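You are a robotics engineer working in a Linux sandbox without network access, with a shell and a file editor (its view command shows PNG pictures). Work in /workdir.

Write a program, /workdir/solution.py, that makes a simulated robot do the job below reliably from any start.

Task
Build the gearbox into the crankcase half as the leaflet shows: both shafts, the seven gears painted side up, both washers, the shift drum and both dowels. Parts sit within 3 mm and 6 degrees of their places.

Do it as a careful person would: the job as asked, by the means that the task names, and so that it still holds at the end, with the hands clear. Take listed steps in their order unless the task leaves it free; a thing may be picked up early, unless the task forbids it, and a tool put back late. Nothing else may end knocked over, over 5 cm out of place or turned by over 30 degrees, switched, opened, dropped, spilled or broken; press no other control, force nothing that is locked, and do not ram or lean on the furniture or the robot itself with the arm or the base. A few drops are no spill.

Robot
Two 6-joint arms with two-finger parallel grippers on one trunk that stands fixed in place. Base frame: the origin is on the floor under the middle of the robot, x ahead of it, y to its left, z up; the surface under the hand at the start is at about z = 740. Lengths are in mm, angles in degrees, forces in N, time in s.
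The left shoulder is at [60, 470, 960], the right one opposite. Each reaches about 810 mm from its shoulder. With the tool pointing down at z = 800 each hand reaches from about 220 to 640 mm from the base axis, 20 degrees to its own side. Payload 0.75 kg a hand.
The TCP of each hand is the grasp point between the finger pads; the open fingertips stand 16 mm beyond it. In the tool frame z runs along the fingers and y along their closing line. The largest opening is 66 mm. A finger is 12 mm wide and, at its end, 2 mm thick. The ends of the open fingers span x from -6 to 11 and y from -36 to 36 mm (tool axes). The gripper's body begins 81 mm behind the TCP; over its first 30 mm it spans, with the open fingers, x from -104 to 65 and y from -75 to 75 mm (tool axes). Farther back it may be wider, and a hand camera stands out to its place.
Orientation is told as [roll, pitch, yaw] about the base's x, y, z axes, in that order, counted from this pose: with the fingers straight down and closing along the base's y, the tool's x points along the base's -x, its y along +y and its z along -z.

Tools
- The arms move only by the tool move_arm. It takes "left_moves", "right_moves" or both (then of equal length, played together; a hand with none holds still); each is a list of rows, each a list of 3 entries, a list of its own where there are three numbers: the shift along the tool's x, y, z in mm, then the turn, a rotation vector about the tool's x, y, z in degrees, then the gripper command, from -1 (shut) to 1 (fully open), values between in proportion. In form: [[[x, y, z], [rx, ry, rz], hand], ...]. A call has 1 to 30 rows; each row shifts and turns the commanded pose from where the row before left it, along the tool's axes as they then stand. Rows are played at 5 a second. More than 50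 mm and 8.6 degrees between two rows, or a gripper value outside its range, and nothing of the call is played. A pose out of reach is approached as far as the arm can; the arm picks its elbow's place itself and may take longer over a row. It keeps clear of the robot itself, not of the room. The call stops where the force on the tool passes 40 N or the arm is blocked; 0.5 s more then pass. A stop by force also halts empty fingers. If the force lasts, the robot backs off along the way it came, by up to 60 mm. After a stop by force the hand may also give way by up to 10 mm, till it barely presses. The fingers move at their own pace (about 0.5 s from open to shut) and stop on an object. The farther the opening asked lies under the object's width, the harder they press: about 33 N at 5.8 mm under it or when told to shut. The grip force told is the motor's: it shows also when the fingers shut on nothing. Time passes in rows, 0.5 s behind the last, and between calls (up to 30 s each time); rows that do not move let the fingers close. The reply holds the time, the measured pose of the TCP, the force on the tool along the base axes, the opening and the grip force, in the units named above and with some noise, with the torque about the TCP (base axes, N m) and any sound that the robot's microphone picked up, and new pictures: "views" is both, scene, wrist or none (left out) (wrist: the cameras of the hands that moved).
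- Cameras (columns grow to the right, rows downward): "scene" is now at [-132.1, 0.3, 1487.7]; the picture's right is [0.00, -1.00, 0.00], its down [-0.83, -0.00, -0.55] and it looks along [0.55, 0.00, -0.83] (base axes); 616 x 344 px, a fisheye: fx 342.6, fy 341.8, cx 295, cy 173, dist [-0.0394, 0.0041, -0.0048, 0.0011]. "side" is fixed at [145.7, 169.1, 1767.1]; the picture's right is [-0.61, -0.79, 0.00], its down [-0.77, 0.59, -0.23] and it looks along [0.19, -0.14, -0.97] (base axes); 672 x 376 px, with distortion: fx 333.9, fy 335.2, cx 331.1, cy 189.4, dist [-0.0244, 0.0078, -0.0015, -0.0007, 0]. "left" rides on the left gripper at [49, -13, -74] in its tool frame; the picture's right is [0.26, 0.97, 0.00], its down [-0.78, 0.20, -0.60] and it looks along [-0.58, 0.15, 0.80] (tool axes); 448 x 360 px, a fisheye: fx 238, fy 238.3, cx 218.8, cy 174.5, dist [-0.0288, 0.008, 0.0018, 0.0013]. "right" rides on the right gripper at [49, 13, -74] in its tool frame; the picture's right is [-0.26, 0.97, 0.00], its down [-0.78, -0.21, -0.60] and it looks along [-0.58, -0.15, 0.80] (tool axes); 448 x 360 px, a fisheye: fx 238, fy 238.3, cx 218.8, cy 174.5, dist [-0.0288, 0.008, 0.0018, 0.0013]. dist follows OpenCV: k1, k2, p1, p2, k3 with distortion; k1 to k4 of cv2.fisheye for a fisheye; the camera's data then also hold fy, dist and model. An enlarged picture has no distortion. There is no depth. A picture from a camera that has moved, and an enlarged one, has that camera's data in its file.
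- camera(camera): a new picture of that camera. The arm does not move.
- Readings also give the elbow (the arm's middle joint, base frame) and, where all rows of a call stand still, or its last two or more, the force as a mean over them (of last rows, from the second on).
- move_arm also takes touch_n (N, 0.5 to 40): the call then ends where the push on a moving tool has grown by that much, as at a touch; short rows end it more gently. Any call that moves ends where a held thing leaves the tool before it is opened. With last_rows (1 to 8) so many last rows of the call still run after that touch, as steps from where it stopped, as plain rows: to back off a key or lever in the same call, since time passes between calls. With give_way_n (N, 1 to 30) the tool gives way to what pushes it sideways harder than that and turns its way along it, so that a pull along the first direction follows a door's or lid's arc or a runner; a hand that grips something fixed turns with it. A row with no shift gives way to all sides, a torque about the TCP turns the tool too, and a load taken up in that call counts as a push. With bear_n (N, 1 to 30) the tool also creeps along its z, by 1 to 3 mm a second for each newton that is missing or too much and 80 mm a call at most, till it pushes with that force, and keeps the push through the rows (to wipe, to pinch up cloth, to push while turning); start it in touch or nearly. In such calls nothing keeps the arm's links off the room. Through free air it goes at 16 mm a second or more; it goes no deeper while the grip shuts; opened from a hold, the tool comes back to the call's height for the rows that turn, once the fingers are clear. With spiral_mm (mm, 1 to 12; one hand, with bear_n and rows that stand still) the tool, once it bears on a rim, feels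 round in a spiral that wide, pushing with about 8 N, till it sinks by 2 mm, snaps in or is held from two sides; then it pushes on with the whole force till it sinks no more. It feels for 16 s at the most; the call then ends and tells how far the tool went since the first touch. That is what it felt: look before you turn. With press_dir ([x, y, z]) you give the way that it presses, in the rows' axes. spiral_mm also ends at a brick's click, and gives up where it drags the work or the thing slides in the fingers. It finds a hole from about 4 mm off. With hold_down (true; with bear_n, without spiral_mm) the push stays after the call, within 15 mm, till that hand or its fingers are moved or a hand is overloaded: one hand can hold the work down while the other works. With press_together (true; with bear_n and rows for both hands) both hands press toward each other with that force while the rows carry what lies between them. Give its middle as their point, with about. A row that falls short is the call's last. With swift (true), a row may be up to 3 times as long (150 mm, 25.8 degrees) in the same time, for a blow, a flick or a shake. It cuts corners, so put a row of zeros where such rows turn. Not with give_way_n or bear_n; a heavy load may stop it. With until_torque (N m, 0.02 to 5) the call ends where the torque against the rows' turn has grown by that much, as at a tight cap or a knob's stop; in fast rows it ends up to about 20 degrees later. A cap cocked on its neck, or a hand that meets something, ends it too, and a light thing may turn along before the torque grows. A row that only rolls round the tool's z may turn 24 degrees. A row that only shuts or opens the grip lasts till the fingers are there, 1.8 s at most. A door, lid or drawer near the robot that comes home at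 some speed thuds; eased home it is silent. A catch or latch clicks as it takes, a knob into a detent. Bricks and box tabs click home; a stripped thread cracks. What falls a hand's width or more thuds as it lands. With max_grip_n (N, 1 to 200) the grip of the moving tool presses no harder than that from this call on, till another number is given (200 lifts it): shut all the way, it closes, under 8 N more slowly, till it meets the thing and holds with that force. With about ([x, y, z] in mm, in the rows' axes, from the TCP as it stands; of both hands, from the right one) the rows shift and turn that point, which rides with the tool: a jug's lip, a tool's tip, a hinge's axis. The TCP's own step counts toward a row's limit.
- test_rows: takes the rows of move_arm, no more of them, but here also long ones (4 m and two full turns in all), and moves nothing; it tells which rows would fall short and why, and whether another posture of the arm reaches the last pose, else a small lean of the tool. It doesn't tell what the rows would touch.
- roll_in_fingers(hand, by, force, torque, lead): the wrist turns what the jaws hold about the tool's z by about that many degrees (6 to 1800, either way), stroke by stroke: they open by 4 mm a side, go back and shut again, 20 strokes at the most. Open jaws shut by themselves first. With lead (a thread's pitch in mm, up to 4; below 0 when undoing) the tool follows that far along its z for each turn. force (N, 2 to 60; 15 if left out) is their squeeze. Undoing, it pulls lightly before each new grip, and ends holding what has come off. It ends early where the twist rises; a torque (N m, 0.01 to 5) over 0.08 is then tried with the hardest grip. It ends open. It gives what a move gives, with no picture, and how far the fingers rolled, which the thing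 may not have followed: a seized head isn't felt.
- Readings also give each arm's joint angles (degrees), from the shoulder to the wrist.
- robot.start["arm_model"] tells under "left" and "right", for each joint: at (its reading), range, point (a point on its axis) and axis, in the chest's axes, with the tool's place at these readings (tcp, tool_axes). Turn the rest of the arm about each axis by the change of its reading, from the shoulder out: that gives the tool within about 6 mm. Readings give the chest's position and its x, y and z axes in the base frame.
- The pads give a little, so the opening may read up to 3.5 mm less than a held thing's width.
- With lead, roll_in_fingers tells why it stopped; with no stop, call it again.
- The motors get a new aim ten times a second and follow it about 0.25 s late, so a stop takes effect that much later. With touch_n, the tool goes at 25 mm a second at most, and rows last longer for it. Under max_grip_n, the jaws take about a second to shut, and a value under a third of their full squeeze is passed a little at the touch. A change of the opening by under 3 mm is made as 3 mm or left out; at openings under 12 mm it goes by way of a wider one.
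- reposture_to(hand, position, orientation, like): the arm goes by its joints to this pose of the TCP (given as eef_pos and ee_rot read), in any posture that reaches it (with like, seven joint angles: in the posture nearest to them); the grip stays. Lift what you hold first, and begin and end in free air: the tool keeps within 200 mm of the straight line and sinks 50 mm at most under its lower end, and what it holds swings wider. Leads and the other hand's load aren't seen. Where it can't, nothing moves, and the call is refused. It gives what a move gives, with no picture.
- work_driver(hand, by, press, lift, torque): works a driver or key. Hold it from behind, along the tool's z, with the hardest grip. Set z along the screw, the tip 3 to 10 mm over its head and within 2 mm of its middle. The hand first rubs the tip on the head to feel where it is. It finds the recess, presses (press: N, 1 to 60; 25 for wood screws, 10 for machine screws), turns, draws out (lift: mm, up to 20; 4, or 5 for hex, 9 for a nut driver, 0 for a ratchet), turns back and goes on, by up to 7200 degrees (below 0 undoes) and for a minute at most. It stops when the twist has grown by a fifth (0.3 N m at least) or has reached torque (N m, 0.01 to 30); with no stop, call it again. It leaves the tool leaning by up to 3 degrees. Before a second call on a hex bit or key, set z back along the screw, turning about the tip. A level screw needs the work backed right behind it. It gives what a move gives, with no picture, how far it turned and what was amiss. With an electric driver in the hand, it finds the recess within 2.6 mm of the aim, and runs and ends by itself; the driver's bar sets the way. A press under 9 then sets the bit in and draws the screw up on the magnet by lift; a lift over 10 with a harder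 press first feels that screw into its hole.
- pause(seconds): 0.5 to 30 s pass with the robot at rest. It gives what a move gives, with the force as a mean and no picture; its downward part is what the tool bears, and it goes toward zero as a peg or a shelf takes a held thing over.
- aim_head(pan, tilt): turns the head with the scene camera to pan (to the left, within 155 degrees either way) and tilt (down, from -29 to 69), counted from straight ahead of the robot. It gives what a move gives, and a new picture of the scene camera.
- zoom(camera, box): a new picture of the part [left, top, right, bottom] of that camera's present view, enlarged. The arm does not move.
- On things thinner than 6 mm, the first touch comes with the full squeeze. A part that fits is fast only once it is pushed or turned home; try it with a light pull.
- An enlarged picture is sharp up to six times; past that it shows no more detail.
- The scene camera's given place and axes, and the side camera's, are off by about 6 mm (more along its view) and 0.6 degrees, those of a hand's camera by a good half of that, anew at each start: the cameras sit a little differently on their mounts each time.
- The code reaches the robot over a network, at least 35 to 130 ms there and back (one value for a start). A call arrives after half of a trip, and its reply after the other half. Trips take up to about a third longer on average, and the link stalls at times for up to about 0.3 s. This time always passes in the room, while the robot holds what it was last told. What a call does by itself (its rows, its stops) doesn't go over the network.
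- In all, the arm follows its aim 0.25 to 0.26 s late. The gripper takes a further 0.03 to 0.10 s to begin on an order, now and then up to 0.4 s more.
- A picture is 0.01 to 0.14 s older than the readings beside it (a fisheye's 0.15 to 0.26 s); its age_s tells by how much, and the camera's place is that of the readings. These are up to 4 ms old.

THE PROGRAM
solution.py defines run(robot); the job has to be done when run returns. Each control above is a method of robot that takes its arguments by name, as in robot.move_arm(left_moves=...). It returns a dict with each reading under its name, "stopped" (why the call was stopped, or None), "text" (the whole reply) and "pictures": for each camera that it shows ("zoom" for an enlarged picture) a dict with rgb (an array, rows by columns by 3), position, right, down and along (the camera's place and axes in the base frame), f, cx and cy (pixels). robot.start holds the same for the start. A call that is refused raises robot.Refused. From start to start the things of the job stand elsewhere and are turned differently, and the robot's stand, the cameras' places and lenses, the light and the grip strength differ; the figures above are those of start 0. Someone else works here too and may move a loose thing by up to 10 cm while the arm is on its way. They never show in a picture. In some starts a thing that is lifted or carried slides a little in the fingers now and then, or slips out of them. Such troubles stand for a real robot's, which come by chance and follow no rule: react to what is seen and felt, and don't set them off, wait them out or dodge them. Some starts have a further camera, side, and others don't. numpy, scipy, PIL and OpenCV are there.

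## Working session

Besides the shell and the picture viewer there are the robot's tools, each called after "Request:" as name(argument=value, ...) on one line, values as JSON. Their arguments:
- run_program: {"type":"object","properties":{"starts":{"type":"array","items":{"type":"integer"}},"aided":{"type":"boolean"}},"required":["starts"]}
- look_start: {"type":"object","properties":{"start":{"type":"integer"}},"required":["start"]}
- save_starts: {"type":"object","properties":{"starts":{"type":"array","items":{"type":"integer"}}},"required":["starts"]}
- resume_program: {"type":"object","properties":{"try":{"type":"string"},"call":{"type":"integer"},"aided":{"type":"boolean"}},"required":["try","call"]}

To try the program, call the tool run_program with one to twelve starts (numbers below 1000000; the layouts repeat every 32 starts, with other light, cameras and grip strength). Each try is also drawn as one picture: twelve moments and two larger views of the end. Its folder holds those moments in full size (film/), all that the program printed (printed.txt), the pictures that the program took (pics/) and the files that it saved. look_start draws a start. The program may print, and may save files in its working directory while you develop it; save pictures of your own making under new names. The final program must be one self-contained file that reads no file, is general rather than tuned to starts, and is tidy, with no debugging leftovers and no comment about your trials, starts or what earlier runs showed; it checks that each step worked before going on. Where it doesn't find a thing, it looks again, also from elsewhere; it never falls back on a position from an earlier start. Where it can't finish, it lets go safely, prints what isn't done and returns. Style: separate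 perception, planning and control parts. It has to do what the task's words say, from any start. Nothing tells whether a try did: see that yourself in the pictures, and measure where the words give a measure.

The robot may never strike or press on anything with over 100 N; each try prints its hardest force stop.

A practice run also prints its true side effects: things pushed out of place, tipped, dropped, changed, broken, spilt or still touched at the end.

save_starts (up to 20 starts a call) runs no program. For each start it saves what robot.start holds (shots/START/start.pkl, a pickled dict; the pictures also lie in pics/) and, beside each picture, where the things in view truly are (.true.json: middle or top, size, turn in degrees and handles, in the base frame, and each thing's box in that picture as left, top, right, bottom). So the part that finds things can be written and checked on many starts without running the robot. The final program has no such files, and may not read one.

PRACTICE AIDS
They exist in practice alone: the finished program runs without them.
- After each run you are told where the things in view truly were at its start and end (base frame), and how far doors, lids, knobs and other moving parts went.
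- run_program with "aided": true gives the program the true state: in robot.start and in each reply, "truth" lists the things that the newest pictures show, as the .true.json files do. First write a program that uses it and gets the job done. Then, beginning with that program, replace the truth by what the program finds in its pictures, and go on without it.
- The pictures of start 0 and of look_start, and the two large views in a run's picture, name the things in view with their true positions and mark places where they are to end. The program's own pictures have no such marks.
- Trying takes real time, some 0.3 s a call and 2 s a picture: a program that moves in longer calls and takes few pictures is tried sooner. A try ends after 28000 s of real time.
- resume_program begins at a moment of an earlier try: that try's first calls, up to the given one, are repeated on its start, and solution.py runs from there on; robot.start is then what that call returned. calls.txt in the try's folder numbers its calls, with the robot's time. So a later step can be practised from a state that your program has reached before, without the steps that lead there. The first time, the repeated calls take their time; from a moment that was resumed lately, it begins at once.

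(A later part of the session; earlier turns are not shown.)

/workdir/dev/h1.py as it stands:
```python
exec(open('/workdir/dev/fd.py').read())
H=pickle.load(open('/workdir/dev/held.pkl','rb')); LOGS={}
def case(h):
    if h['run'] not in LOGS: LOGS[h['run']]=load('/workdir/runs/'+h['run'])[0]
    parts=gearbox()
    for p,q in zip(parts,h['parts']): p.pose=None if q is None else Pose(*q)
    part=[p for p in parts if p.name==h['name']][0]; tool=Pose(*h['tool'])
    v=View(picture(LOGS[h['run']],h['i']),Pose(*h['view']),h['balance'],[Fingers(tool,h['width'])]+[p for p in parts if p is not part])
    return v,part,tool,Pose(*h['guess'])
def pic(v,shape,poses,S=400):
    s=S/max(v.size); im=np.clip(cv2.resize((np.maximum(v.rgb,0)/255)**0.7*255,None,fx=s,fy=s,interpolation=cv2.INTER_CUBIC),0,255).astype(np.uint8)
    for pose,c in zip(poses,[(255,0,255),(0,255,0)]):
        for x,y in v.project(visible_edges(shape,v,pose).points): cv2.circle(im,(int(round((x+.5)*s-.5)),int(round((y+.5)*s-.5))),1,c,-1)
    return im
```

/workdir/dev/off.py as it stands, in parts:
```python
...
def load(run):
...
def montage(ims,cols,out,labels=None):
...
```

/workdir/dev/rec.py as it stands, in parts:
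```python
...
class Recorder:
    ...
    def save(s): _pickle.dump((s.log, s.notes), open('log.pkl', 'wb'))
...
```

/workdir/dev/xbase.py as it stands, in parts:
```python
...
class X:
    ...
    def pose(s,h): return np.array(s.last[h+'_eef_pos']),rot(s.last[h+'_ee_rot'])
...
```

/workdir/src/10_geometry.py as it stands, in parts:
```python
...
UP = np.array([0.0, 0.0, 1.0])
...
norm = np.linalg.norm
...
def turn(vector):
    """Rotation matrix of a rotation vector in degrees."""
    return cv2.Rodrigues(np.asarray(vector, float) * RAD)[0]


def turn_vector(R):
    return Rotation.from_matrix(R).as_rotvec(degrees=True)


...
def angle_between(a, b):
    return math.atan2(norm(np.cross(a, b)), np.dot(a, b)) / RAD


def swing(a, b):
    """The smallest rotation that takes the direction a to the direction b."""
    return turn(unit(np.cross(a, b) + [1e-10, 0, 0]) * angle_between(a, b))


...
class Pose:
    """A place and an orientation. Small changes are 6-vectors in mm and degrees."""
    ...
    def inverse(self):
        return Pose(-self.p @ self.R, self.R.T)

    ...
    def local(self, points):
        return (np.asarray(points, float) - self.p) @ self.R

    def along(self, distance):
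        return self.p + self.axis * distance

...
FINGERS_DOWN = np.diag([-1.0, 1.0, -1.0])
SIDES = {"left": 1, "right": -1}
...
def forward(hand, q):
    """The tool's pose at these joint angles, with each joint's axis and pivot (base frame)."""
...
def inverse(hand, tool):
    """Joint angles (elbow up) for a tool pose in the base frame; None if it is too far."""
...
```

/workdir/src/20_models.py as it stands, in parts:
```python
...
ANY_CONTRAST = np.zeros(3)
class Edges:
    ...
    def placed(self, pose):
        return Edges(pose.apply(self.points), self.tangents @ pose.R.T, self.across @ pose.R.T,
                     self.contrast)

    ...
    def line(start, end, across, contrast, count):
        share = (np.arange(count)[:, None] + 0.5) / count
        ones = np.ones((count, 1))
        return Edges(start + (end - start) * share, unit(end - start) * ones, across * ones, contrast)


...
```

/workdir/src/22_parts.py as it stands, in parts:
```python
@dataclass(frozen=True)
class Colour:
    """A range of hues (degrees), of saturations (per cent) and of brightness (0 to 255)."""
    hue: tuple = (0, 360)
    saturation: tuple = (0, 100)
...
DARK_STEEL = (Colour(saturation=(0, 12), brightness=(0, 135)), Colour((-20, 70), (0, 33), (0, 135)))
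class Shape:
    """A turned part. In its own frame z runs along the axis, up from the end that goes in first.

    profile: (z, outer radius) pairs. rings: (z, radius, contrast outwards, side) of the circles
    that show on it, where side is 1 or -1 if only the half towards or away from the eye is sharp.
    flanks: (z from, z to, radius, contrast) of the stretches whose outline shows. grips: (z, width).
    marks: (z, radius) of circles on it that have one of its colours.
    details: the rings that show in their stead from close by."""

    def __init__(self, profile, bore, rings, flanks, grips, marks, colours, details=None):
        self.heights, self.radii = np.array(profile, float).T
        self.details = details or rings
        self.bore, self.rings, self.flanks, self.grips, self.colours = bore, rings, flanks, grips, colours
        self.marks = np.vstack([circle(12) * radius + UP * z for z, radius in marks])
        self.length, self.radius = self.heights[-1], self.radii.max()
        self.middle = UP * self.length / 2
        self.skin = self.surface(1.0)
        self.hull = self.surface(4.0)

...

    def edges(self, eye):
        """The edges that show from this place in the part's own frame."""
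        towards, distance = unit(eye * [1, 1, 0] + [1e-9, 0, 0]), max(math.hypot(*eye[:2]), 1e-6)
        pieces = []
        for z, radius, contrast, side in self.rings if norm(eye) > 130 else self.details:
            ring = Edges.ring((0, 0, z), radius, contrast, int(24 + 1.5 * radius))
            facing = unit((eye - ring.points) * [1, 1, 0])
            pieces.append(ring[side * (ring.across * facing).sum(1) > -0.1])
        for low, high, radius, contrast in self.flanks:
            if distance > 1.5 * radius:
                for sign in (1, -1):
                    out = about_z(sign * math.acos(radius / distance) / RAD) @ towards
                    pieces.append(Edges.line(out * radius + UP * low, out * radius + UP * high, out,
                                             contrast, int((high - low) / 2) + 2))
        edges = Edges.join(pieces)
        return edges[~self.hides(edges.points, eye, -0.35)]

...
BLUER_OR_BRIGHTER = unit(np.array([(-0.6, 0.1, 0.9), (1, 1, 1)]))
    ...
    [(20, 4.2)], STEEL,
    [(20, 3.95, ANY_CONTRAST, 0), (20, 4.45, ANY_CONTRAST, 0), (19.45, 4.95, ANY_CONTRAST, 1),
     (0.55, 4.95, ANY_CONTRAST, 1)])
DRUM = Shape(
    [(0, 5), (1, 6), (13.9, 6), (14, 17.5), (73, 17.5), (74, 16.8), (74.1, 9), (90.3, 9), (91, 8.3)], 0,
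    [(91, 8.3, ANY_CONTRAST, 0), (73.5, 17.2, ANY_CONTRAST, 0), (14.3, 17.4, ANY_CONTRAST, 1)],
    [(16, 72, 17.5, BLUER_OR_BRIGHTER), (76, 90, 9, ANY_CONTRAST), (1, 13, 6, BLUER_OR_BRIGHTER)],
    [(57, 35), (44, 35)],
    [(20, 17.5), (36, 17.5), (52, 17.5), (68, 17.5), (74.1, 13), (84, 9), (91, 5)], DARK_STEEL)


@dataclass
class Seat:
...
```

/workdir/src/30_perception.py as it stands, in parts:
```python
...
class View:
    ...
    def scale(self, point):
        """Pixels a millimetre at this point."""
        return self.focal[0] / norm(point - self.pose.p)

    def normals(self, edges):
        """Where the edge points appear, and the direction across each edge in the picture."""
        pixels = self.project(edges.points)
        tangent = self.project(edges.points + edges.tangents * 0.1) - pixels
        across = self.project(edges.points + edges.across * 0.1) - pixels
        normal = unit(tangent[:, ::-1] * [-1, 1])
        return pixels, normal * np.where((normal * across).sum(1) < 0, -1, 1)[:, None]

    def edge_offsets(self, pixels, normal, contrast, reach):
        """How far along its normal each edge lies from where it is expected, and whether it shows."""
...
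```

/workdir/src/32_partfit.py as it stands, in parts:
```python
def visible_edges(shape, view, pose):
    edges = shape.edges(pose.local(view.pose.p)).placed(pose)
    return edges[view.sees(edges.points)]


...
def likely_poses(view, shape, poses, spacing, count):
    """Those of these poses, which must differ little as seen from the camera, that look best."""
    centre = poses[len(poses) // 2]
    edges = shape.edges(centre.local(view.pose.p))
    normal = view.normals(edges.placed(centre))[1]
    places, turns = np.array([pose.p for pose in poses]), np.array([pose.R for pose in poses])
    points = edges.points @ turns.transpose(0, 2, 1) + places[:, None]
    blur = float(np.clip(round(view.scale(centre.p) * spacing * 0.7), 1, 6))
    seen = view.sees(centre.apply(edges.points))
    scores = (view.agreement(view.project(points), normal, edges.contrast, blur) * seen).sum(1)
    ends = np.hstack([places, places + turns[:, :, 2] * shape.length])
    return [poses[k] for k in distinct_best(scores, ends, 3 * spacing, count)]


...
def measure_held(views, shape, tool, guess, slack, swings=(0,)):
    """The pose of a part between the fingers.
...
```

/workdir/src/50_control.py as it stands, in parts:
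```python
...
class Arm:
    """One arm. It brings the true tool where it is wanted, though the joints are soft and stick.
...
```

```bash
cd /workdir; awk '$1+0>=428 && $1+0<=476' runs/016_start2/trace.txt | cut -c1-200
```

```text
 428     move 1 [-203.74  489.57 1044.19] miss [ 1.35  1.69 -0.61] F [7.6 1.4 4.1] lead [-0.65 -0.65 -0.36  0.04 -0.45 -0.73] w 66.0
 431     move 1 [-190.96 -318.59  885.43] miss [ 0.89 -1.02 -4.08] F [0.9 0.2 4.3] lead [-0.07  0.68  0.05  0.17 -0.61  0.08] w 66.0
 432 look right 0 0 [0. 0. 0. 0. 0. 0.]
 433 measure shift drum 73 118 70 118 0.8 [-192.9  -316.36  740.41] [-0.01  0.    1.  ] moved [0.27 0.75 0.32]
 434     move 1 [-189.91 -318.41  864.82] miss [-0.62 -1.43 -0.2 ] F [2.  0.1 5.4] lead [-0.42  0.18  0.29  0.15 -0.45 -0.63] w 49.0
 435     move 1 [-189.2  -318.91  859.62] miss [-0.81 -0.41 -0.07] F [0.6 0.6 4.2] lead [-0.34  0.12  0.38  0.2  -0.49 -0.35] w 49.0
 436     move 4 [-189.81 -321.03  816.1 ] miss [-0.17  1.69  1.44] F [1.6 1.1 4. ] lead [-0.19 -0.02  0.2   0.44 -0.25 -0.41] w 49.0
 437     move 1 [-192.3  -320.73  812.6 ] miss [2.31 1.42 1.31] F [-4.7 -4.4  2.3] lead [ 0.16 -0.13 -0.42  0.12 -0.62  0.25] w 49.0
 438     move 1 [-190.1  -319.54  813.  ] miss [0.17 0.22 0.71] F [-5.  -3.2 -1.3] lead [-0.17 -0.8  -0.51  0.18  0.09 -0.1 ] w 49.0
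 439     move 1 [-190.09 -319.14  810.2 ] miss [ 0.11 -0.19 -1.2 ] F [-1.1 -0.8  3.4] lead [ 0.15  0.34 -0.2  -0.11 -0.2   0.07] w 49.0
 440     move 1 [-189.79 -320.44  807.5 ] miss [-0.23  1.07  0.05] F [-0.9  0.3  3.1] lead [ 0.03  0.11  0.06  0.32 -0.65 -0.18] w 49.0
 440 at part -0.0 [-0.18  1.12  0.05] [-0.9  0.3  3.1]
 441 gripped 34.2 [-0.48  1.57  0.53] [4.  0.9 9.6]
 442     move 7 [ 37.1  -81.48 866.65] miss [ 0.05 -1.58  3.58] F [2.8 1.8 1. ] lead [-0.1  -1.31  0.58  0.13 -0.48 -0.25] w 34.2
 443 look right 123 123 [ 2.45  0.07 -1.62 -0.03  0.85  0.04]
 444 held shift drum 68 105 shift [-2.34 -0.33  2.03] turn [0.27 0.39 0.07] w 34.2
 444 replanned 0.8 [ 0.16  0.87  2.03 -0.44 -0.2  -0.  ]
 445     move 1 [ 37.44 -82.29 861.35] miss [ 0.38 -0.07  0.09] F [2.8 1.3 1.4] lead [-0.23 -0.86  0.01  0.04 -0.23 -0.34] w 34.2
 446     move 1 [ 37.16 -82.7  852.85] miss [0.63 0.5  2.08] F [-7.5 -5.5 -0.3] lead [-0.13 -1.18  0.27  0.27 -0.57 -0.52] w 34.2
 447     move 1 [ 36.55 -81.79 854.35] miss [ 1.29 -0.14  0.35] F [ 2.3  1.5 -2.4] lead [-0.03 -2.19 -0.31  0.09 -0.35 -0.22] w 34.2
 448     move 1 [ 38.26 -81.4  854.55] miss [-0.51 -0.45  0.25] F [ 3.1  2.6 -3.2] lead [-0.3  -2.13 -0.48  0.25 -0.17 -0.22] w 34.2
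 449     move 1 [ 36.86 -82.5  850.85] miss [0.78 0.7  3.82] F [-1.  -1.8 -5.4] lead [-0.14 -2.19 -1.11  0.22  0.5  -0.11] w 34.2
 450     move 1 [ 36.46 -82.89 851.85] miss [1.18 1.06 2.71] F [-0.5 -1.  -4.6] lead [-0.17 -2.25 -1.16  0.16  0.25  0.22] w 34.2
 451     move 1 [ 37.16 -82.49 854.05] miss [0.59 0.62 0.62] F [-9.4 -7.5 -6.3] lead [-0.1  -2.11 -1.25 -0.04  0.26  0.3 ] w 34.2
 452     move 1 [ 40.05 -81.09 859.55] miss [-2.31 -0.83 -4.76] F [ 5.   4.  -1.9] lead [-0.05 -2.19 -0.26  0.21 -0.4  -0.09] w 34.2
 453     move 1 [ 37.96 -82.69 853.75] miss [-0.36  0.9   1.08] F [11.4  8.6 -2.2] lead [ 0.12 -2.23 -0.3   0.26 -0.17  0.  ] w 34.2
 453 over mouth [-0.23  0.93 -2.93]
 454     move 1 [ 37.96 -82.79 852.65] miss [-0.23  1.03 -1.9 ] F [-10.   -8.4  -1.7] lead [ 0.14 -0.71 -0.93  0.26 -0.16  0.15] w 34.2
 455     move 1 [ 38.96 -81.39 852.75] miss [-1.35 -0.35 -3.1 ] F [-2.8 -3.3 -0.2] lead [ 0.17 -0.57 -0.76  0.18  0.01  0.2 ] w 34.2
 456     move 1 [ 38.67 -81.7  849.25] miss [-1.31 -0.31  0.52] F [15.3 13.8 -3.9] lead [ 0.18 -3.32  0.3   0.29 -0.39 -0.29] w 34.2
 457     move 1 [ 37.97 -81.3  849.14] miss [-0.53 -0.65 -2.89] F [16.4 14.3 -0.3] lead [ 0.13 -2.74 -0.04  0.24 -0.21 -0.02] w 34.2
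 458     move 1 [ 37.87 -81.19 849.24] miss [-0.68 -0.96 -3.09] F [ 8.2  6.8 -3.8] lead [-0.09 -2.88  0.44  0.27 -0.65 -0.06] w 34.2
 459     move 1 [ 37.97 -81.29 849.14] miss [-0.89 -0.96 -2.88] F [14.9 13.6  1.5] lead [-0.11 -2.8   0.64  0.17 -0.84 -0.17] w 34.2
 460     move 1 [ 38.07 -81.29 849.04] miss [-1.02 -1.19 -2.88] F [14.6 12.6  1.9] lead [-0.14 -2.7   0.83  0.19 -0.99 -0.19] w 34.2
 461     move 1 [ 37.78 -81.69 849.04] miss [-0.85 -1.   -2.98] F [13.5 12.4  3. ] lead [-0.12 -2.14  0.1   0.04 -0.41 -0.19] w 34.2
 462     move 1 [ 37.58 -81.98 849.14] miss [-0.89 -1.13 -3.06] F [13.2 11.3  3.9] lead [-0.13 -1.99  0.24 -0.05 -0.6  -0.21] w 34.2
 463     move 1 [ 37.68 -81.28 848.94] miss [-1.17 -1.92 -2.75] F [ 6.2  4.9 14.1] lead [-0.03  0.4   0.26 -0.3  -0.26  0.16] w 34.2
 463 entered 4.3 [ -1.71  -2.77 -12.31] [ 6.2  4.9 14.1]
 464 felt [ 37.28 -83.19 846.64] ['time_s: 690.1', 'the right tool went since the first touch: [-0.4, -1.5, -2.4]']
 466 anchored [ 37.38 -83.09 846.64]
 467     move 1 [ 37.38 -82.99 846.65] miss [-0.29  0.04 -3.99] F [-3.8 -4.6  5.7] lead [ 0.15 -0.42  0.29  0.08 -0.81 -0.21] w 34.2
 468     move 1 [ 37.88 -82.29 846.34] miss [-0.68 -0.67 -3.69] F [-1.9 -2.8  7.4] lead [ 0.06 -0.16  0.22  0.16 -0.63 -0.31] w 34.2
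 469     move 1 [ 37.98 -82.29 846.34] miss [-0.97 -0.8  -3.98] F [-1.5 -2.9  8.3] lead [-0.01 -0.48  0.91  0.24 -1.25 -0.45] w 34.2
 470     move 1 [ 38.89 -80.79 844.24] miss [-1.87 -2.3  -1.88] F [10.3  9.3 10.3] lead [ 0.08 -0.71  0.51 -0.23 -0.27  0.18] w 34.2
 471     move 1 [ 38.69 -81.09 844.24] miss [-1.85 -2.31 -3.9 ] F [16.1 12.4  2.3] lead [ 0.08 -2.04  0.68 -0.4  -0.29  0.26] w 34.2
 472     move 1 [ 38.09 -82.89 843.54] miss [-1.43 -0.53 -3.19] F [12.   7.4 14. ] lead [ 0.2   0.73  0.02 -0.28  0.32  0.21] w 34.2
 472 down 6.9 [-2.15 -1.16 -6.91] [12.   7.4 14. ]
 472 TROUBLE holding it does not go in
 473     move 2 [ 37.77 -83.78 854.24] miss [0.33 0.89 4.3 ] F [-1.9 -2.3 -8.3] lead [-0.06 -3.58  0.15  0.33 -0.7  -0.11] w 34.2
 474     move 6 [ 35.43 -82.28 872.04] miss [1.88 0.09 0.75] F [2.  1.6 0.5] lead [-0.03 -0.28 -1.33  0.13  0.42 -0.29] w 34.2
 475 look right 123 123 [ 2.27  0.29 -1.51  0.03  0.71  0.04]
 476 held shift drum 15 68 shift [ -9.69   0.15 -14.39] turn [  0.16 -11.79  -0.02] w 34.2
 476 replanned 0.8 [0. 0. 0. 0. 0. 0.]
```

```bash
cd /workdir; cat > dev/h5.py <<'EOF'
exec(open('/workdir/dev/h1.py').read())
ims=[];L=[]
for h in H:
    if 'drum' in h['name'] and h['i'] not in (501,):
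        v,part,tool,g=case(h); f=measure_held([v],part.shape,tool,g,3); f2=measure_held([v],part.shape,tool,g,8,(-30,-15,0,15,30))
        ims.append(pic(v,part.shape,[f.pose,f2.pose],520)); L.append(f"{h['run']}:{h['i']}"); print(v.scale(g.p),angle_between(tool.axis,-UP))
montage(ims,3,'a.png',L)
EOF
python3 dev/h5.py
```

```text
4.52283807106246 7.2369189253050985
5.599895466238861 13.850459969700475
5.540687042166354 13.823654515462604
5.541426511400335 13.332680408698694
3.5938881158706297 13.17773013983684
3.7922621273025534 6.750090098588029
```

View /workdir/view/a.png

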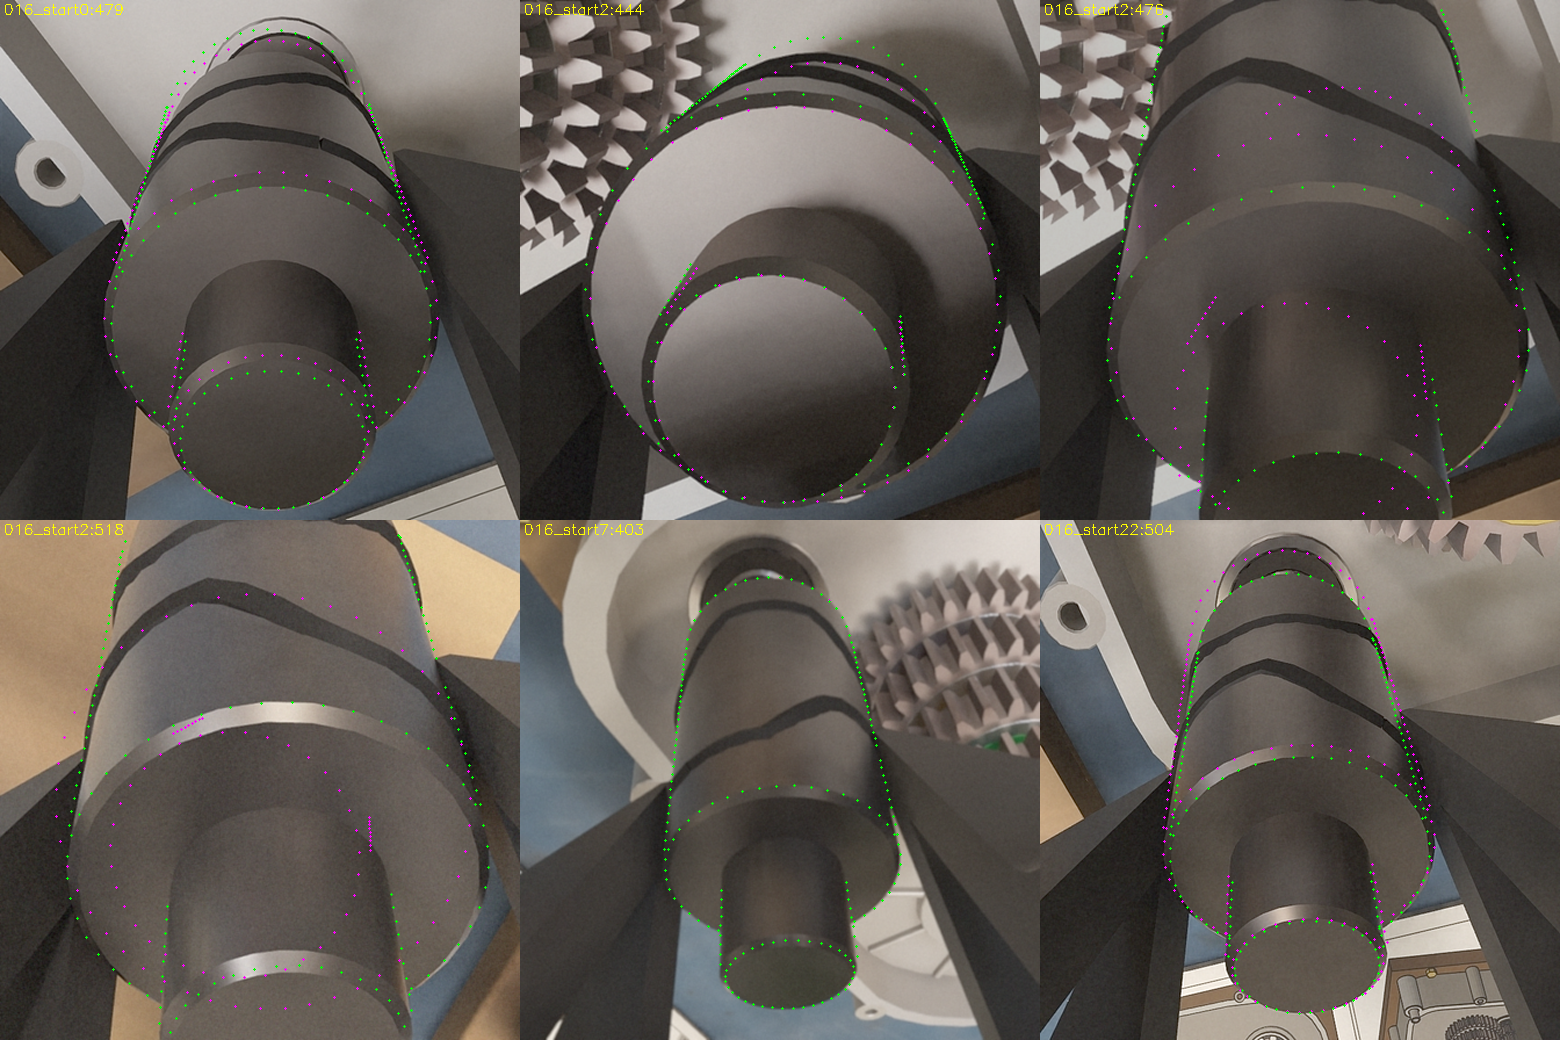

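```bash
cd /workdir; cat > dev/sub.py <<'EOF'
def sub(f,a,b,n=1):
    f='/workdir/src/'+f if '/' not in f else f
    s=open(f).read(); assert a in s,(f,a); open(f,'w').write(s.replace(a,b) if n==0 else s.replace(a,b,n))
def cut(f,start,end,new):
    """replaces from start up to (not including) end"""
    f='/workdir/src/'+f; s=open(f).read(); i=s.index(start); j=s.index(end,i+1) if end else len(s)
    open(f,'w').write(s[:i]+new+s[j:])
EOF
python3 - <<'EOF'
exec(open('/workdir/dev/sub.py').read())
f='22_parts.py'
sub(f,"details: the rings that show in their stead from close by.","details: (pixels a mm, rings), the finer rings that show in their stead from that scale on.")
sub(f,"colours, details=None):","colours, details=(np.inf, ())):")
sub(f,"self.details = details or rings","self.detail_scale, self.details = details")
sub(f,'''    def edges(self, eye):''','''    def edges(self, eye, scale=0.0):''')
sub(f,"self.rings if norm(eye) > 130 else self.details:","self.rings if scale < self.detail_scale else self.details:")
sub(f,'''    [(20, 3.95, ANY_CONTRAST, 0), (20, 4.45, ANY_CONTRAST, 0), (19.45, 4.95, ANY_CONTRAST, 1),
     (0.55, 4.95, ANY_CONTRAST, 1)])''','''    (5.0, [(20, 3.95, ANY_CONTRAST, 0), (20, 4.45, ANY_CONTRAST, 0), (19.45, 4.95, ANY_CONTRAST, 1),
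           (0.55, 4.95, ANY_CONTRAST, 1)]))''')
cut(f,"DRUM = Shape(","\n\n@dataclass\nclass Seat",'''DRUM = Shape(
    [(0, 5), (1, 6), (13.9, 6), (14, 16.5), (15, 17.5), (73, 17.5), (74, 16.5), (74.1, 9), (90, 9), (91, 8)], 0,
    [(91, 8.3, ANY_CONTRAST, 0), (73.5, 17.2, ANY_CONTRAST, 0), (14.5, 17.3, ANY_CONTRAST, 1)],
    [(16, 72, 17.45, BLUER_OR_BRIGHTER), (76, 89, 8.95, ANY_CONTRAST), (1, 13, 6, BLUER_OR_BRIGHTER)],
    [(57, 35), (44, 35)],
    [(20, 17.5), (36, 17.5), (52, 17.5), (68, 17.5), (74.1, 13), (84, 9), (91, 5)], DARK_STEEL,
    (2.8, [(91, 7.95, ANY_CONTRAST, 0), (90, 8.95, ANY_CONTRAST, 0), (74, 16.45, ANY_CONTRAST, 0),
           (73, 17.45, ANY_CONTRAST, 0), (74.1, 9, ANY_CONTRAST, 1), (15, 17.45, BLUER_OR_BRIGHTER, 1)]))
''')
f='32_partfit.py'
sub(f,"edges = shape.edges(pose.local(view.pose.p)).placed(pose)","edges = shape.edges(pose.local(view.pose.p), view.scale(pose.p)).placed(pose)")
sub(f,"edges = shape.edges(centre.local(view.pose.p))","edges = shape.edges(centre.local(view.pose.p), view.scale(centre.p))")
EOF
cat > dev/h6.py <<'EOF'
exec(open('/workdir/dev/h1.py').read())
# residual of each ring and flank, in mm, after the fit
import copy
for h in H:
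    if sys.argv[1] in h['name'] and h['i'] not in (501,512,516,520,523,478,578,581):
        v,part,tool,g=case(h); sh=part.shape; f=measure_held([v],sh,tool,g,3)
        if f.share<0.3: f=measure_held([v],sh,tool,g,8,(-30,-15,0,15,30))
        a,b=tool.inverse()@g,tool.inverse()@f.pose
        txt=f"{h['run'][9:]}:{h['i']} {f.matched}/{f.expected} {b.p-a.p} {turn_vector(swing(a.axis,b.axis))[1]:5.1f} |"
        E=visible_edges(sh,v,f.pose); loc=f.pose.local(E.points); px,n=v.normals(E); off,found=v.edge_offsets(px,n,E.contrast,4)
        sc=v.focal[0]/norm(E.points-v.pose.p,axis=1); ring=np.abs(E.tangents@f.pose.axis)<0.5
        key=np.round(np.column_stack([loc[:,2]*ring,np.hypot(loc[:,0],loc[:,1])]),2)
        for k in np.unique(key,axis=0):
            m=(key==k).all(1); txt+=f" {k[0]:g},{k[1]:g}:{np.median((off/sc)[m&found]) if (m&found).any() else np.nan:+.2f}({(m&found).sum()}/{m.sum()})"
        print(txt)
EOF
python3 dev/h6.py drum; python3 dev/h6.py dowel;  python3 dev/h5.py >/dev/null
```

```text
0:479 155/260 [-0.49 -0.79 -0.9 ]   0.9 | 0,8.95:+0.02(10/16) 0,17.45:+0.41(32/60) 15,17.45:+0.03(11/19) 73,17.45:-0.01(32/39) 74,16.45:-0.01(32/37) 74.1,9:-0.01(17/17) 90,8.95:+0.02(35/37) 91,7.95:+0.03(25/35)
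2:444 147/208 [-0.41 -0.04 -0.19]   0.7 | 0,8.95:+0.03(11/16) 15,17.45:+0.04(11/14) 73,17.45:-0.03(27/47) 74,16.45:-0.03(40/43) 74.1,9:-0.01(8/16) 90,8.95:+0.01(34/37) 91,7.95:+0.01(29/35)
2:476 100/206 [21.89  0.59 -2.43]  20.4 | 0,8.95:+0.06(13/16) 0,17.45:+0.22(25/60) 15,17.45:+0.31(4/4) 73,17.45:-0.01(31/39) 74,16.45:-0.00(27/37) 74.1,9:+0.02(3/18) 90,8.95:+0.01(5/17) 91,7.95:+0.02(9/15)
2:518 132/206 [21.51  0.7  -2.31]  20.1 | 0,8.95:+0.04(16/16) 0,17.45:+0.01(24/60) 15,17.45:+0.05(4/4) 73,17.45:-0.01(35/39) 74,16.45:-0.01(35/37) 74.1,9:+0.01(11/18) 90,8.95:+0.02(15/17) 91,7.95:+0.00(11/15)
7:403 132/262 [-2.49  1.85  1.72]  -0.7 | 0,8.95:-0.03(16/16) 0,17.45:-0.01(38/60) 15,17.45:+0.02(16/22) 73,17.45:-0.01(25/40) 74,16.45:-0.01(26/38) 74.1,9:+0.02(8/18) 90,8.95:+0.03(25/33) 91,7.95:+0.02(21/35)
22:504 161/266 [-0.48  0.32  0.1 ]  -0.2 | 0,8.95:+0.01(16/16) 0,17.45:+0.49(33/60) 15,17.45:+0.03(15/22) 73,17.45:-0.02(32/40) 74,16.45:-0.01(34/38) 74.1,9:+0.01(10/18) 90,8.95:+0.02(35/37) 91,7.95:+0.01(34/35)
0:508 87/97 [ 0.44  0.37 -0.85]  -1.2 | 0,4.95:-0.05(12/13) 0.55,4.95:-0.01(16/16) 19.45,4.95:+0.00(8/12) 20,3.95:+0.03(27/29) 20,4.45:-0.01(26/27)
7:443 76/89 [ 0.61 -0.25 -1.47]  -0.7 | 0,4.95:-0.00(9/11) 0.55,4.95:-0.02(12/12) 19.45,4.95:-0.02(6/11) 20,3.95:+0.03(28/29) 20,4.45:-0.02(26/26)
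7:475 80/94 [-2.06  0.44 -1.86]  -0.1 | 0,4.95:-0.05(7/11) 0.55,4.95:+0.01(11/11) 19.45,4.95:-0.01(8/13) 20,3.95:+0.04(26/29) 20,4.45:-0.01(30/30)
22:534 87/103 [ 0.11  0.12 -2.06]  -0.7 | 0,4.95:-0.03(9/13) 0.55,4.95:-0.00(15/15) 19.45,4.95:-0.04(8/16) 20,3.95:+0.03(28/29) 20,4.45:-0.01(28/30)
22:575 84/102 [ 0.29  0.16 -1.54]  -0.8 | 0,4.95:-0.03(9/15) 0.55,4.95:-0.00(12/12) 19.45,4.95:-0.01(10/16) 20,3.95:+0.05(27/29) 20,4.45:-0.02(30/30)
```

```bash
cd /workdir; python3 dev/h6.py "main shaft" | grep -v washer | cut -c1-260;  python3 dev/h6.py "countershaft" | cut -c1-260; cat > dev/h7.py <<'EOF'
exec(open('/workdir/dev/h1.py').read())
ims=[];L=[]
for h in H:
    if re.search(sys.argv[1],h['name']) and len(ims)<int(sys.argv[2]):
        v,part,tool,g=case(h); f=measure_held([v],part.shape,tool,g,3)
        ims.append(pic(v,part.shape,[f.pose],500)); L.append(f"{h['run']}:{h['i']} {v.scale(g.p):.1f}")
montage(ims,3,'a.png',L)
EOF
python3 dev/h7.py 'shaft$' 6
```

```text
0:66 127/184 [-1.48 -0.67 -0.27]  -1.5 | 0,7.6:+0.04(28/28) 0,8.45:-0.15(52/52) 1.5,7.5:+0.01(16/16) 32.5,10.2:-0.23(17/17) 100,7.65:-0.00(16/17) 112,7.6:+0.15(15/17) 116.4,7.55:+0.00(16/21) 118,5.95:-0.01(16/16)
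0:454 33/86 [ 3.39  0.24 -3.11]  -2.3 | 0.2,9.15:-0.19(16/22) 0.2,13.65:-0.00(9/19) 1.9,9.15:-0.03(6/17) 1.9,13.65:+0.01(25/29)
2:74 113/188 [-1.12  0.29  2.75]  -0.9 | 0,7.5:+0.00(5/6) 0,7.6:-0.02(28/28) 0,8.45:+0.09(31/45) 1.5,7.5:+1.16(10/18) 32.5,10.2:+0.01(15/19) 100,7.65:+0.74(4/18) 112,7.6:+0.04(10/18) 116.4,7.55:-0.08(17/20) 118,5.95:+0.01(16/16)
2:388 51/81 [-0.48  0.46  0.06]  -0.9 | 0.2,9.15:-0.12(18/22) 0.2,13.65:-0.05(14/17) 1.9,9.15:+0.01(17/17) 1.9,13.65:+0.02(22/25)
2:417 29/87 [ 1.22 -0.17 -1.46]   0.3 | 0.2,9.15:+0.26(1/22) 0.2,13.65:+0.01(12/19) 1.9,9.15:-0.26(3/18) 1.9,13.65:-0.01(18/27)
7:70 121/188 [-1.3   1.33 -0.49]  -1.3 | 0,7.5:+0.42(6/6) 0,7.6:+0.02(28/28) 0,8.45:+0.02(36/46) 1.5,7.5:+0.10(18/18) 32.5,10.2:-0.11(14/18) 100,7.65:+0.05(5/18) 112,7.6:-0.21(3/18) 116.4,7.55:-0.02(18/20) 118,5.95:+0.02(16/16)
7:377 60/82 [-0.43  0.6   0.37]   1.2 | 0.2,9.15:+0.18(17/27) 0.2,13.65:-0.02(8/8) 1.9,9.15:-0.01(12/12) 1.9,13.65:-0.01(33/35)
18:88 67/102 [-1.47  0.54 -0.68]  -1.4 | 0,7.5:+1.25(2/2) 0,7.6:-0.09(14/14) 0,8.45:-0.96(26/26) 1.5,7.5:+0.04(17/17) 32.5,10.2:-0.03(16/17) 100,7.65:+0.09(5/7) 112,7.6:+0.02(2/7) 116.4,7.55:-0.07(7/7) 118,5.95:-0.01(5/5)
22:65 140/191 [-2.03 -0.41 -0.38]  -1.4 | 0,7.5:+0.12(4/4) 0,7.6:-0.03(28/28) 0,8.45:+0.02(43/52) 1.5,7.5:+0.03(18/18) 32.5,10.2:-0.41(17/17) 100,7.65:+0.06(12/18) 112,7.6:+0.03(13/18) 116.4,7.55:+0.00(19/20) 118,5.95:-0.03(16/16)
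22:473 35/85 [ 1.47 -0.05 -0.5 ]   5.1 | 0.2,9.15:-0.21(18/21) 0.2,13.65:+0.18(7/20) 1.9,9.15:-0.03(18/18) 1.9,13.65:+0.02(24/26)
24:86 89/129 [-2.71  0.74 -0.71]  -2.7 | 0,7.6:-0.06(14/14) 0,8.45:-1.07(14/26) 1.5,7.5:+0.49(13/15) 32.5,10.2:-0.07(16/16) 100,7.65:+0.07(13/13) 112,7.6:-0.07(9/13) 116.4,7.55:-0.03(4/15) 118,5.95:+0.01(16/16)
0:96 140/178 [-1.77 -0.3   0.11]  -1.5 | 0,7.6:+0.08(7/12) 0,8.45:-0.12(67/68) 1.5,7.5:+0.04(11/11) 18,12.3:-0.02(28/28) 92,7.65:+0.02(16/17) 99.5,7.6:-0.04(16/17) 100.4,7.55:-0.09(9/9) 102,5.95:+0.00(16/16)
0:417 46/86 [ 0.23 -0.14 -0.54]   0.3 | 0.2,9.15:-0.12(19/22) 0.2,13.65:+0.14(17/20) 1.9,9.15:-0.06(14/17) 1.9,13.65:+0.03(22/27)
2:119 146/171 [-1.32  0.82 -0.25]  -2.0 | 0,7.6:+0.02(12/12) 0,8.45:+0.03(52/57) 1.5,7.5:+0.07(12/12) 18,12.3:+0.03(29/29) 92,7.65:-0.01(18/18) 99.5,7.6:-0.01(14/18) 100.4,7.55:-0.16(8/8) 102,5.95:+0.01(17/17)
2:361 42/82 [-0.97  0.36  0.01]  -2.2 | 0.2,9.15:-0.21(18/21) 0.2,13.65:+0.11(5/19) 1.9,9.15:-0.00(18/18) 1.9,13.65:+0.02(20/24)
7:113 127/167 [-3.24  0.9  -0.18]  -4.1 | 0,7.6:+0.04(12/12) 0,8.45:-0.01(42/54) 1.5,7.5:+0.10(11/12) 18,12.3:+0.02(27/29) 92,7.65:+0.00(18/18) 99.5,7.6:+0.01(14/18) 100.4,7.55:-0.07(8/8) 102,5.95:-0.01(14/16)
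7:349 45/82 [-0.96  0.45 -0.1 ]  -0.8 | 0.2,9.15:-0.25(19/22) 0.2,13.65:+0.16(10/17) 1.9,9.15:-0.00(17/17) 1.9,13.65:+0.01(25/25)
18:124 76/106 [ 0.39  0.54 -0.4 ]   0.0 | 0,7.6:-0.27(1/6) 0,8.45:+0.03(33/34) 18,12.3:+0.04(20/23) 92,7.65:+0.01(9/11) 99.5,7.6:-0.02(10/11) 100.4,7.55:+0.07(8/9) 102,5.95:-0.00(4/12)
18:488 42/86 [-0.27 -0.25 -0.41]  -0.6 | 0.2,9.15:-0.19(10/22) 0.2,13.65:-0.01(11/19) 1.9,9.15:-0.03(17/17) 1.9,13.65:-0.00(23/28)
22:104 125/175 [-1.14 -0.15 -0.42]  -1.3 | 0,7.6:+0.11(8/12) 0,8.45:-0.17(67/68) 1.5,7.5:+0.04(8/8) 18,12.3:-0.00(27/28) 92,7.65:+0.03(16/17) 99.5,7.6:-0.03(16/17) 100.4,7.55:-0.06(10/10) 102,5.95:-0.01(14/15)
22:446 36/86 [ 0.85  0.2  -1.39]   0.6 | 0.2,9.15:-0.22(13/22) 0.2,13.65:+0.03(15/19) 1.9,9.15:-0.07(12/17) 1.9,13.65:+0.02(15/28)
24:126 114/155 [-0.52  0.51 -1.19]  -1.3 | 0,7.6:+0.09(4/12) 0,8.45:+0.01(52/52) 18,12.3:-0.02(23/23) 92,7.65:+0.02(12/16) 99.5,7.6:-0.03(12/16) 100.4,7.55:-0.12(16/21) 102,5.95:-0.03(11/15)
```

View /workdir/view/a.png

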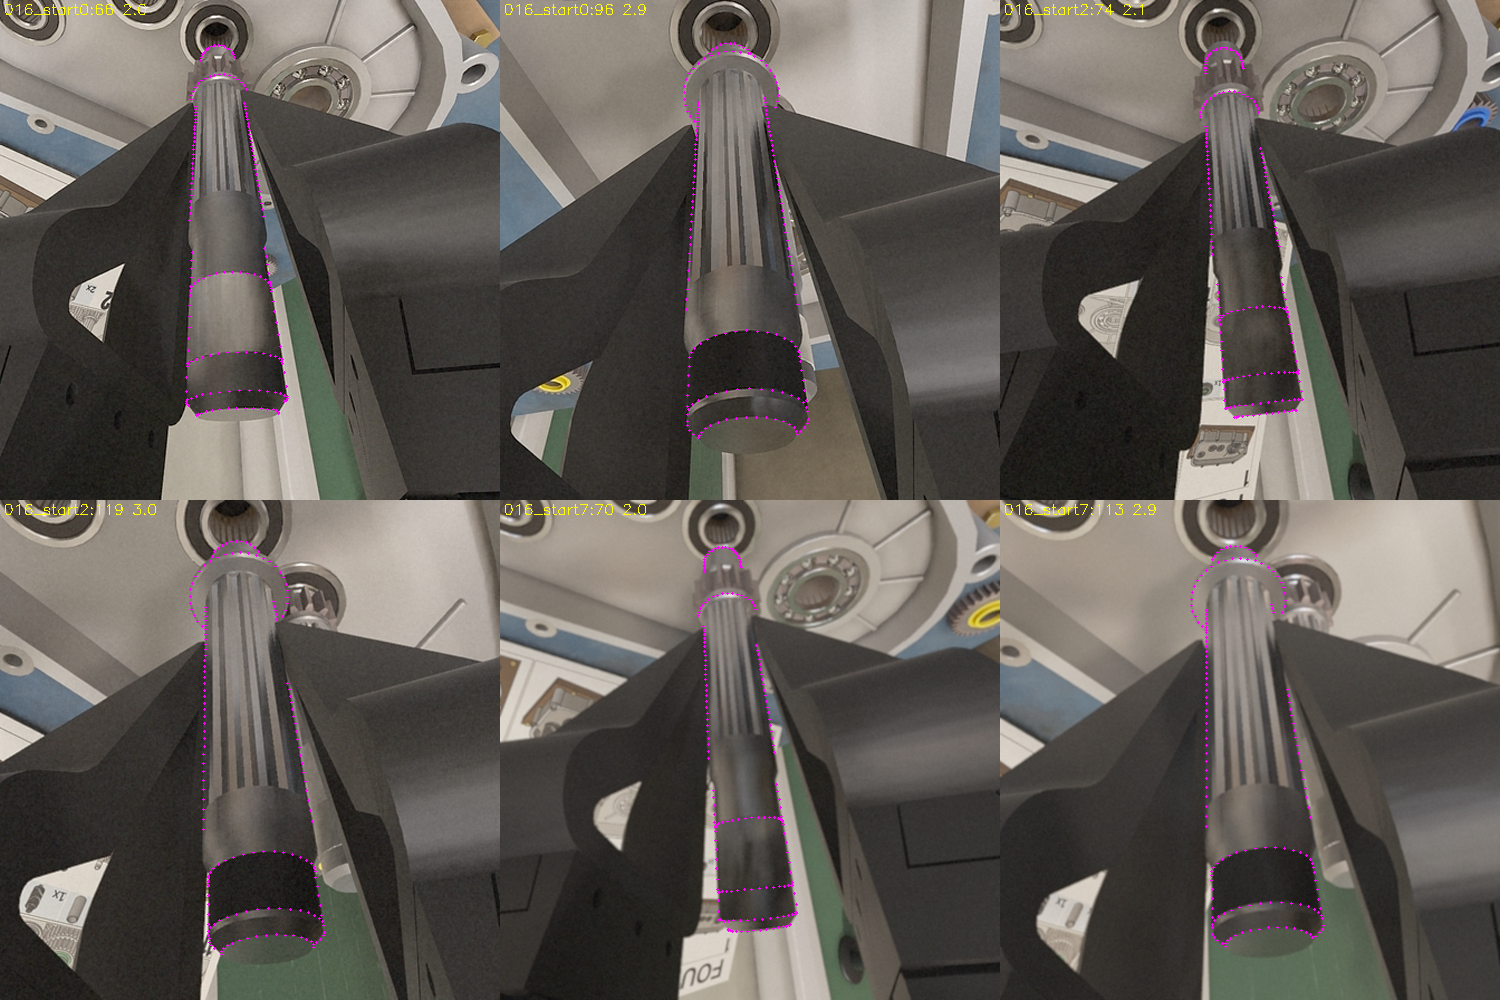

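```bash
cd /workdir; cat > dev/st.py <<'EOF'
exec(open('/workdir/dev/fd.py').read())
def reading(r,h): return Pose(r[h+'_eef_pos'],Rotation.from_euler("xyz", r[h+"_ee_rot"], degrees=True).as_matrix()@FINGERS_DOWN)
def loads(hand,q):
    tool, axes, pivots = forward(hand, q); load=np.zeros(6)
    for place, weight, borne_by in [(pivots[2], 1.0, 2), (pivots[4], 1.0, 4), (tool.along(-90), 1.2, 6)]:
        load[:borne_by] += weight / 1000 * (np.cross(UP, place - pivots) * axes).sum(1)[:borne_by]
    return load, (np.cross(UP, tool.p - pivots) * axes).sum(1)/1000
def steps(run):
    log,_=load('/workdir/runs/'+run); cmd={h:None for h in SIDES}; q={}; out=[]; tl=0
    for i,(n,k,r) in enumerate(log):
        if 'left_eef_pos' not in r: continue
        for h in SIDES:
            now=reading(r,h); qn=inverse(h,now)
            if n=='reposture_to' and k['hand']==h: cmd[h]=Pose(k['position'],Rotation.from_euler("xyz", k['orientation'], degrees=True).as_matrix()@FINGERS_DOWN)
            elif n=='move_arm' and h+'_moves' in k and cmd[h] is not None:
                path=[inverse(h,cmd[h])]
                for a,b,g in k[h+'_moves']: cmd[h]=cmd[h]@Pose(a,turn(b)); path.append(inverse(h,cmd[h]))
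                if r.get('stopped') or 'bear_n' in k or any(p is None for p in path): cmd[h]=None
                else: out.append(dict(run=run,i=i,h=h,q0=q[h],q1=qn,c=np.array(path),w=r[h+'_width'],g=r[h+'_grip_force'],z=now.p[2],dt=r['time_s']-tl,load=loads(h,qn)))
            q[h]=qn
        tl=r['time_s']
    return out
if __name__=='__main__':
    S=sum((steps(f'016_start{s}') for s in (0,2,7,18,22,24)),[]); pickle.dump(S,open('/workdir/dev/steps.pkl','wb')); print(len(S))
    for s in S:
        if s['run']=='016_start2' and 442<=s['i']<=463: print(s['i'],len(s['c'])-1,round(s['dt'],1),'q',s['q1'][[1,2,4]],'lead path',(s['c'][:,1]-s['q0'][1])[-3:],'moved',(s['q1']-s['q0'])[[1,2,4]],'final',(s['c'][-1]-s['q1'])[[1,2,4]],round(s['load'][0][1],2))
EOF
python3 dev/st.py; python3 -c "import matplotlib; print(matplotlib.__version__)"
```

```text
3110
442 26 6.0 q [53.34 42.63 73.29] lead path [41.01 41.01 41.01] moved [ 42.32 -90.14  31.63] final [-1.31  0.58 -0.48] 1.57
445 1 1.4 q [53.66 42.99 72.78] lead path [-1.31 -0.55] moved [ 0.32  0.36 -0.51] final [-0.86  0.01 -0.23] 1.57
446 1 0.8 q [54.41 43.1  72.38] lead path [-0.86 -0.43] moved [ 0.75  0.12 -0.39] final [-1.18  0.27 -0.57] 1.57
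447 1 0.9 q [54.41 42.8  72.68] lead path [-1.18 -2.19] moved [ 0.   -0.31  0.3 ] final [-2.19 -0.31 -0.35] 1.57
448 1 0.9 q [54.35 42.93 72.11] lead path [-2.19 -2.19] moved [-0.06  0.13 -0.57] final [-2.13 -0.48 -0.17] 1.57
449 1 0.9 q [54.35 43.59 71.84] lead path [-2.13 -2.19] moved [ 0.    0.66 -0.27] final [-2.19 -1.11  0.5 ] 1.57
450 1 0.8 q [54.41 43.26 72.37] lead path [-2.19 -2.19] moved [ 0.06 -0.32  0.53] final [-2.25 -1.16  0.25] 1.57
451 1 0.9 q [54.33 43.02 72.48] lead path [-2.25 -2.19] moved [-0.08 -0.24  0.11] final [-2.11 -1.25  0.26] 1.57
452 1 0.8 q [54.33 42.03 72.73] lead path [-2.11 -2.19] moved [ 0.   -1.    0.25] final [-2.19 -0.26 -0.4 ] 1.57
453 1 0.8 q [54.37 43.   72.34] lead path [-2.19 -2.19] moved [ 0.04  0.98 -0.39] final [-2.23 -0.3  -0.17] 1.57
454 2 1.1 q [54.32 43.31 72.01] lead path [-2.23 -1.06 -0.76] moved [-0.05  0.31 -0.33] final [-0.71 -0.93 -0.16] 1.57
455 1 0.9 q [54.32 43.36 71.46] lead path [-0.71 -0.57] moved [-0.    0.05 -0.55] final [-0.57 -0.76  0.01] 1.57
456 2 1.1 q [54.49 43.69 71.09] lead path [-0.57 -2.99 -3.15] moved [ 0.17  0.33 -0.37] final [-3.32  0.3  -0.39] 1.57
457 1 0.9 q [54.13 44.44 70.46] lead path [-3.32 -3.09] moved [-0.36  0.74 -0.63] final [-2.74 -0.04 -0.21] 1.57
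458 1 0.8 q [54.   44.69 70.23] lead path [-2.74 -3.01] moved [-0.13  0.26 -0.23] final [-2.88  0.44 -0.65] 1.57
459 1 0.8 q [53.85 45.04 69.9 ] lead path [-2.88 -2.95] moved [-0.15  0.35 -0.33] final [-2.8   0.64 -0.84] 1.57
460 1 0.8 q [53.66 45.46 69.48] lead path [-2.8  -2.89] moved [-0.19  0.42 -0.42] final [-2.7   0.83 -0.99] 1.56
461 1 0.8 q [52.97 46.88 68.26] lead path [-2.7  -2.84] moved [-0.69  1.42 -1.21] final [-2.14  0.1  -0.41] 1.56
462 1 0.9 q [52.56 47.68 67.59] lead path [-2.14 -2.39] moved [-0.41  0.8  -0.67] final [-1.99  0.24 -0.6 ] 1.56
463 2 1.2 q [52.36 48.19 66.92] lead path [-1.99  0.09  0.19] moved [-0.2   0.5  -0.67] final [ 0.4   0.26 -0.26] 1.55Traceback (most recent call last):
  File "<string>", line 1, in <module>
    import matplotlib; print(matplotlib.__version__)
    ^^^^^^^^^^^^^^^^^
ModuleNotFoundError: No module named 'matplotlib'
```

```bash
cd /workdir; cat > dev/st2.py <<'EOF'
exec(open('/workdir/dev/fd.py').read())
S=pickle.load(open('/workdir/dev/steps.pkl','rb'))
from PIL import Image,ImageDraw
W=500; im=Image.new('RGB',(W*3,W*2),'white'); d=ImageDraw.Draw(im)
for col,j in enumerate((1,2,4)):
  for row,sel in enumerate((lambda s:s['load'][0][1]<1.1,lambda s:s['load'][0][1]>=1.1)):
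    R=(3,2,2)[col]; f=lambda x,y:(col*W+W/2+x/R*W/2,row*W+W/2-y/R*W/2)
    for t in range(-R,R+1): d.line([f(t,-R),f(t,R)],fill='#ddd'); d.line([f(-R,t),f(R,t)],fill='#ddd')
    d.text(f(-R+.1,R-.1),f'joint {j} {"low" if row==0 else "high"} load; x: lead asked, y: lead left',fill='black')
    for s in S:
        if len(s['c'])>3 or not sel(s): continue
        sag=-Arm.SAG[j]*s['load'][0][j]; x=s['c'][-1][j]-s['q0'][j]-sag; y=s['c'][-1][j]-s['q1'][j]-sag
        if abs(x)<R and abs(y)<R:
            c='red' if s['g']>5 and 33.8<s['w']<34.7 and s['z']>815 and s['z']<880 else 'blue' if s['g']>5 else 'green'
            a,b=f(x,y); d.ellipse([a-1.5,b-1.5,a+1.5,b+1.5],fill=c)
im.save('/workdir/view/a.png')
log,_=load('/workdir/runs/016_start2')
for i in range(444,456):
    if 'right_joint angles' in log[i][2]: print(i,log[i][2]['right_joint angles'],log[i][2]['right_eef_pos'],log[i][2]['right_ee_rot'],[ (np.array(r[0]),np.array(r[1])) for r in log[i][1]['right_moves']][-1])
EOF
python3 dev/st2.py
```

```text
445 [41.0, 53.6, 0.0, 43.2, 9.0, 72.6, 138.2] [502.6, -46.5, 861.1] [0.3, 13.7, -99.1] (array([-2.93,  2.22,  6.4 ]), array([-0.1 , -0.45, -0.  ]))
446 [41.0, 54.4, 0.0, 43.2, 8.9, 72.3, 138.2] [502.3, -46.9, 852.6] [0.0, 13.3, -99.3] (array([-0.36, -1.23,  6.44]), array([ 0.18,  0.04, -0.03]))
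447 [41.1, 54.4, 0.0, 42.8, 8.8, 72.7, 138.0] [501.7, -46.0, 854.1] [0.2, 13.2, -98.8] (array([  7.19,   1.02, -14.22]), array([-1.03,  0.85, -0.57]))
448 [41.1, 54.4, 0.0, 42.9, 8.6, 72.2, 138.1] [503.4, -45.6, 854.3] [0.6, 13.5, -98.9] (array([-0.66,  3.48, -0.67]), array([-0.33,  0.34,  0.39]))
449 [41.1, 54.3, 0.0, 43.6, 8.6, 71.8, 137.8] [502.0, -46.7, 850.6] [0.4, 13.2, -98.7] (array([ 0.09, -2.32, -0.19]), array([ 0.28, -0.28, -0.34]))
450 [41.0, 54.3, 0.0, 43.4, 8.8, 72.2, 137.8] [501.6, -47.1, 851.6] [0.1, 13.1, -98.8] (array([ 0.53,  0.81, -1.93]), array([-0.01,  0.12,  0.41]))
451 [41.0, 54.3, 0.0, 43.0, 8.8, 72.5, 137.8] [502.3, -46.7, 853.8] [0.2, 13.3, -98.8] (array([ 0.87,  0.55, -1.01]), array([-0.19,  0.04, -0.04]))
452 [41.0, 54.3, 0.0, 42.1, 8.6, 72.7, 138.3] [505.2, -45.3, 859.3] [0.8, 13.7, -99.0] (array([ 1.63,  0.66, -0.73]), array([-0.32,  0.35, -0.03]))
453 [41.0, 54.3, 0.0, 43.1, 8.7, 72.2, 137.8] [503.1, -46.9, 853.5] [0.4, 13.3, -98.7] (array([-2.32, -3.82,  4.8 ]), array([ 0.64, -0.47, -0.37]))
454 [41.0, 54.3, 0.0, 43.4, 8.7, 71.9, 137.8] [503.1, -47.0, 852.4] [0.5, 13.3, -98.7] (array([ 0.15, -0.41,  3.11]), array([ 0.01, -0.  , -0.02]))
455 [41.0, 54.3, 0.0, 43.3, 8.7, 71.4, 137.8] [504.1, -45.6, 852.5] [0.8, 13.7, -98.7] (array([-0.17, -0.36,  2.53]), array([-0.04, -0.01,  0.04]))
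```

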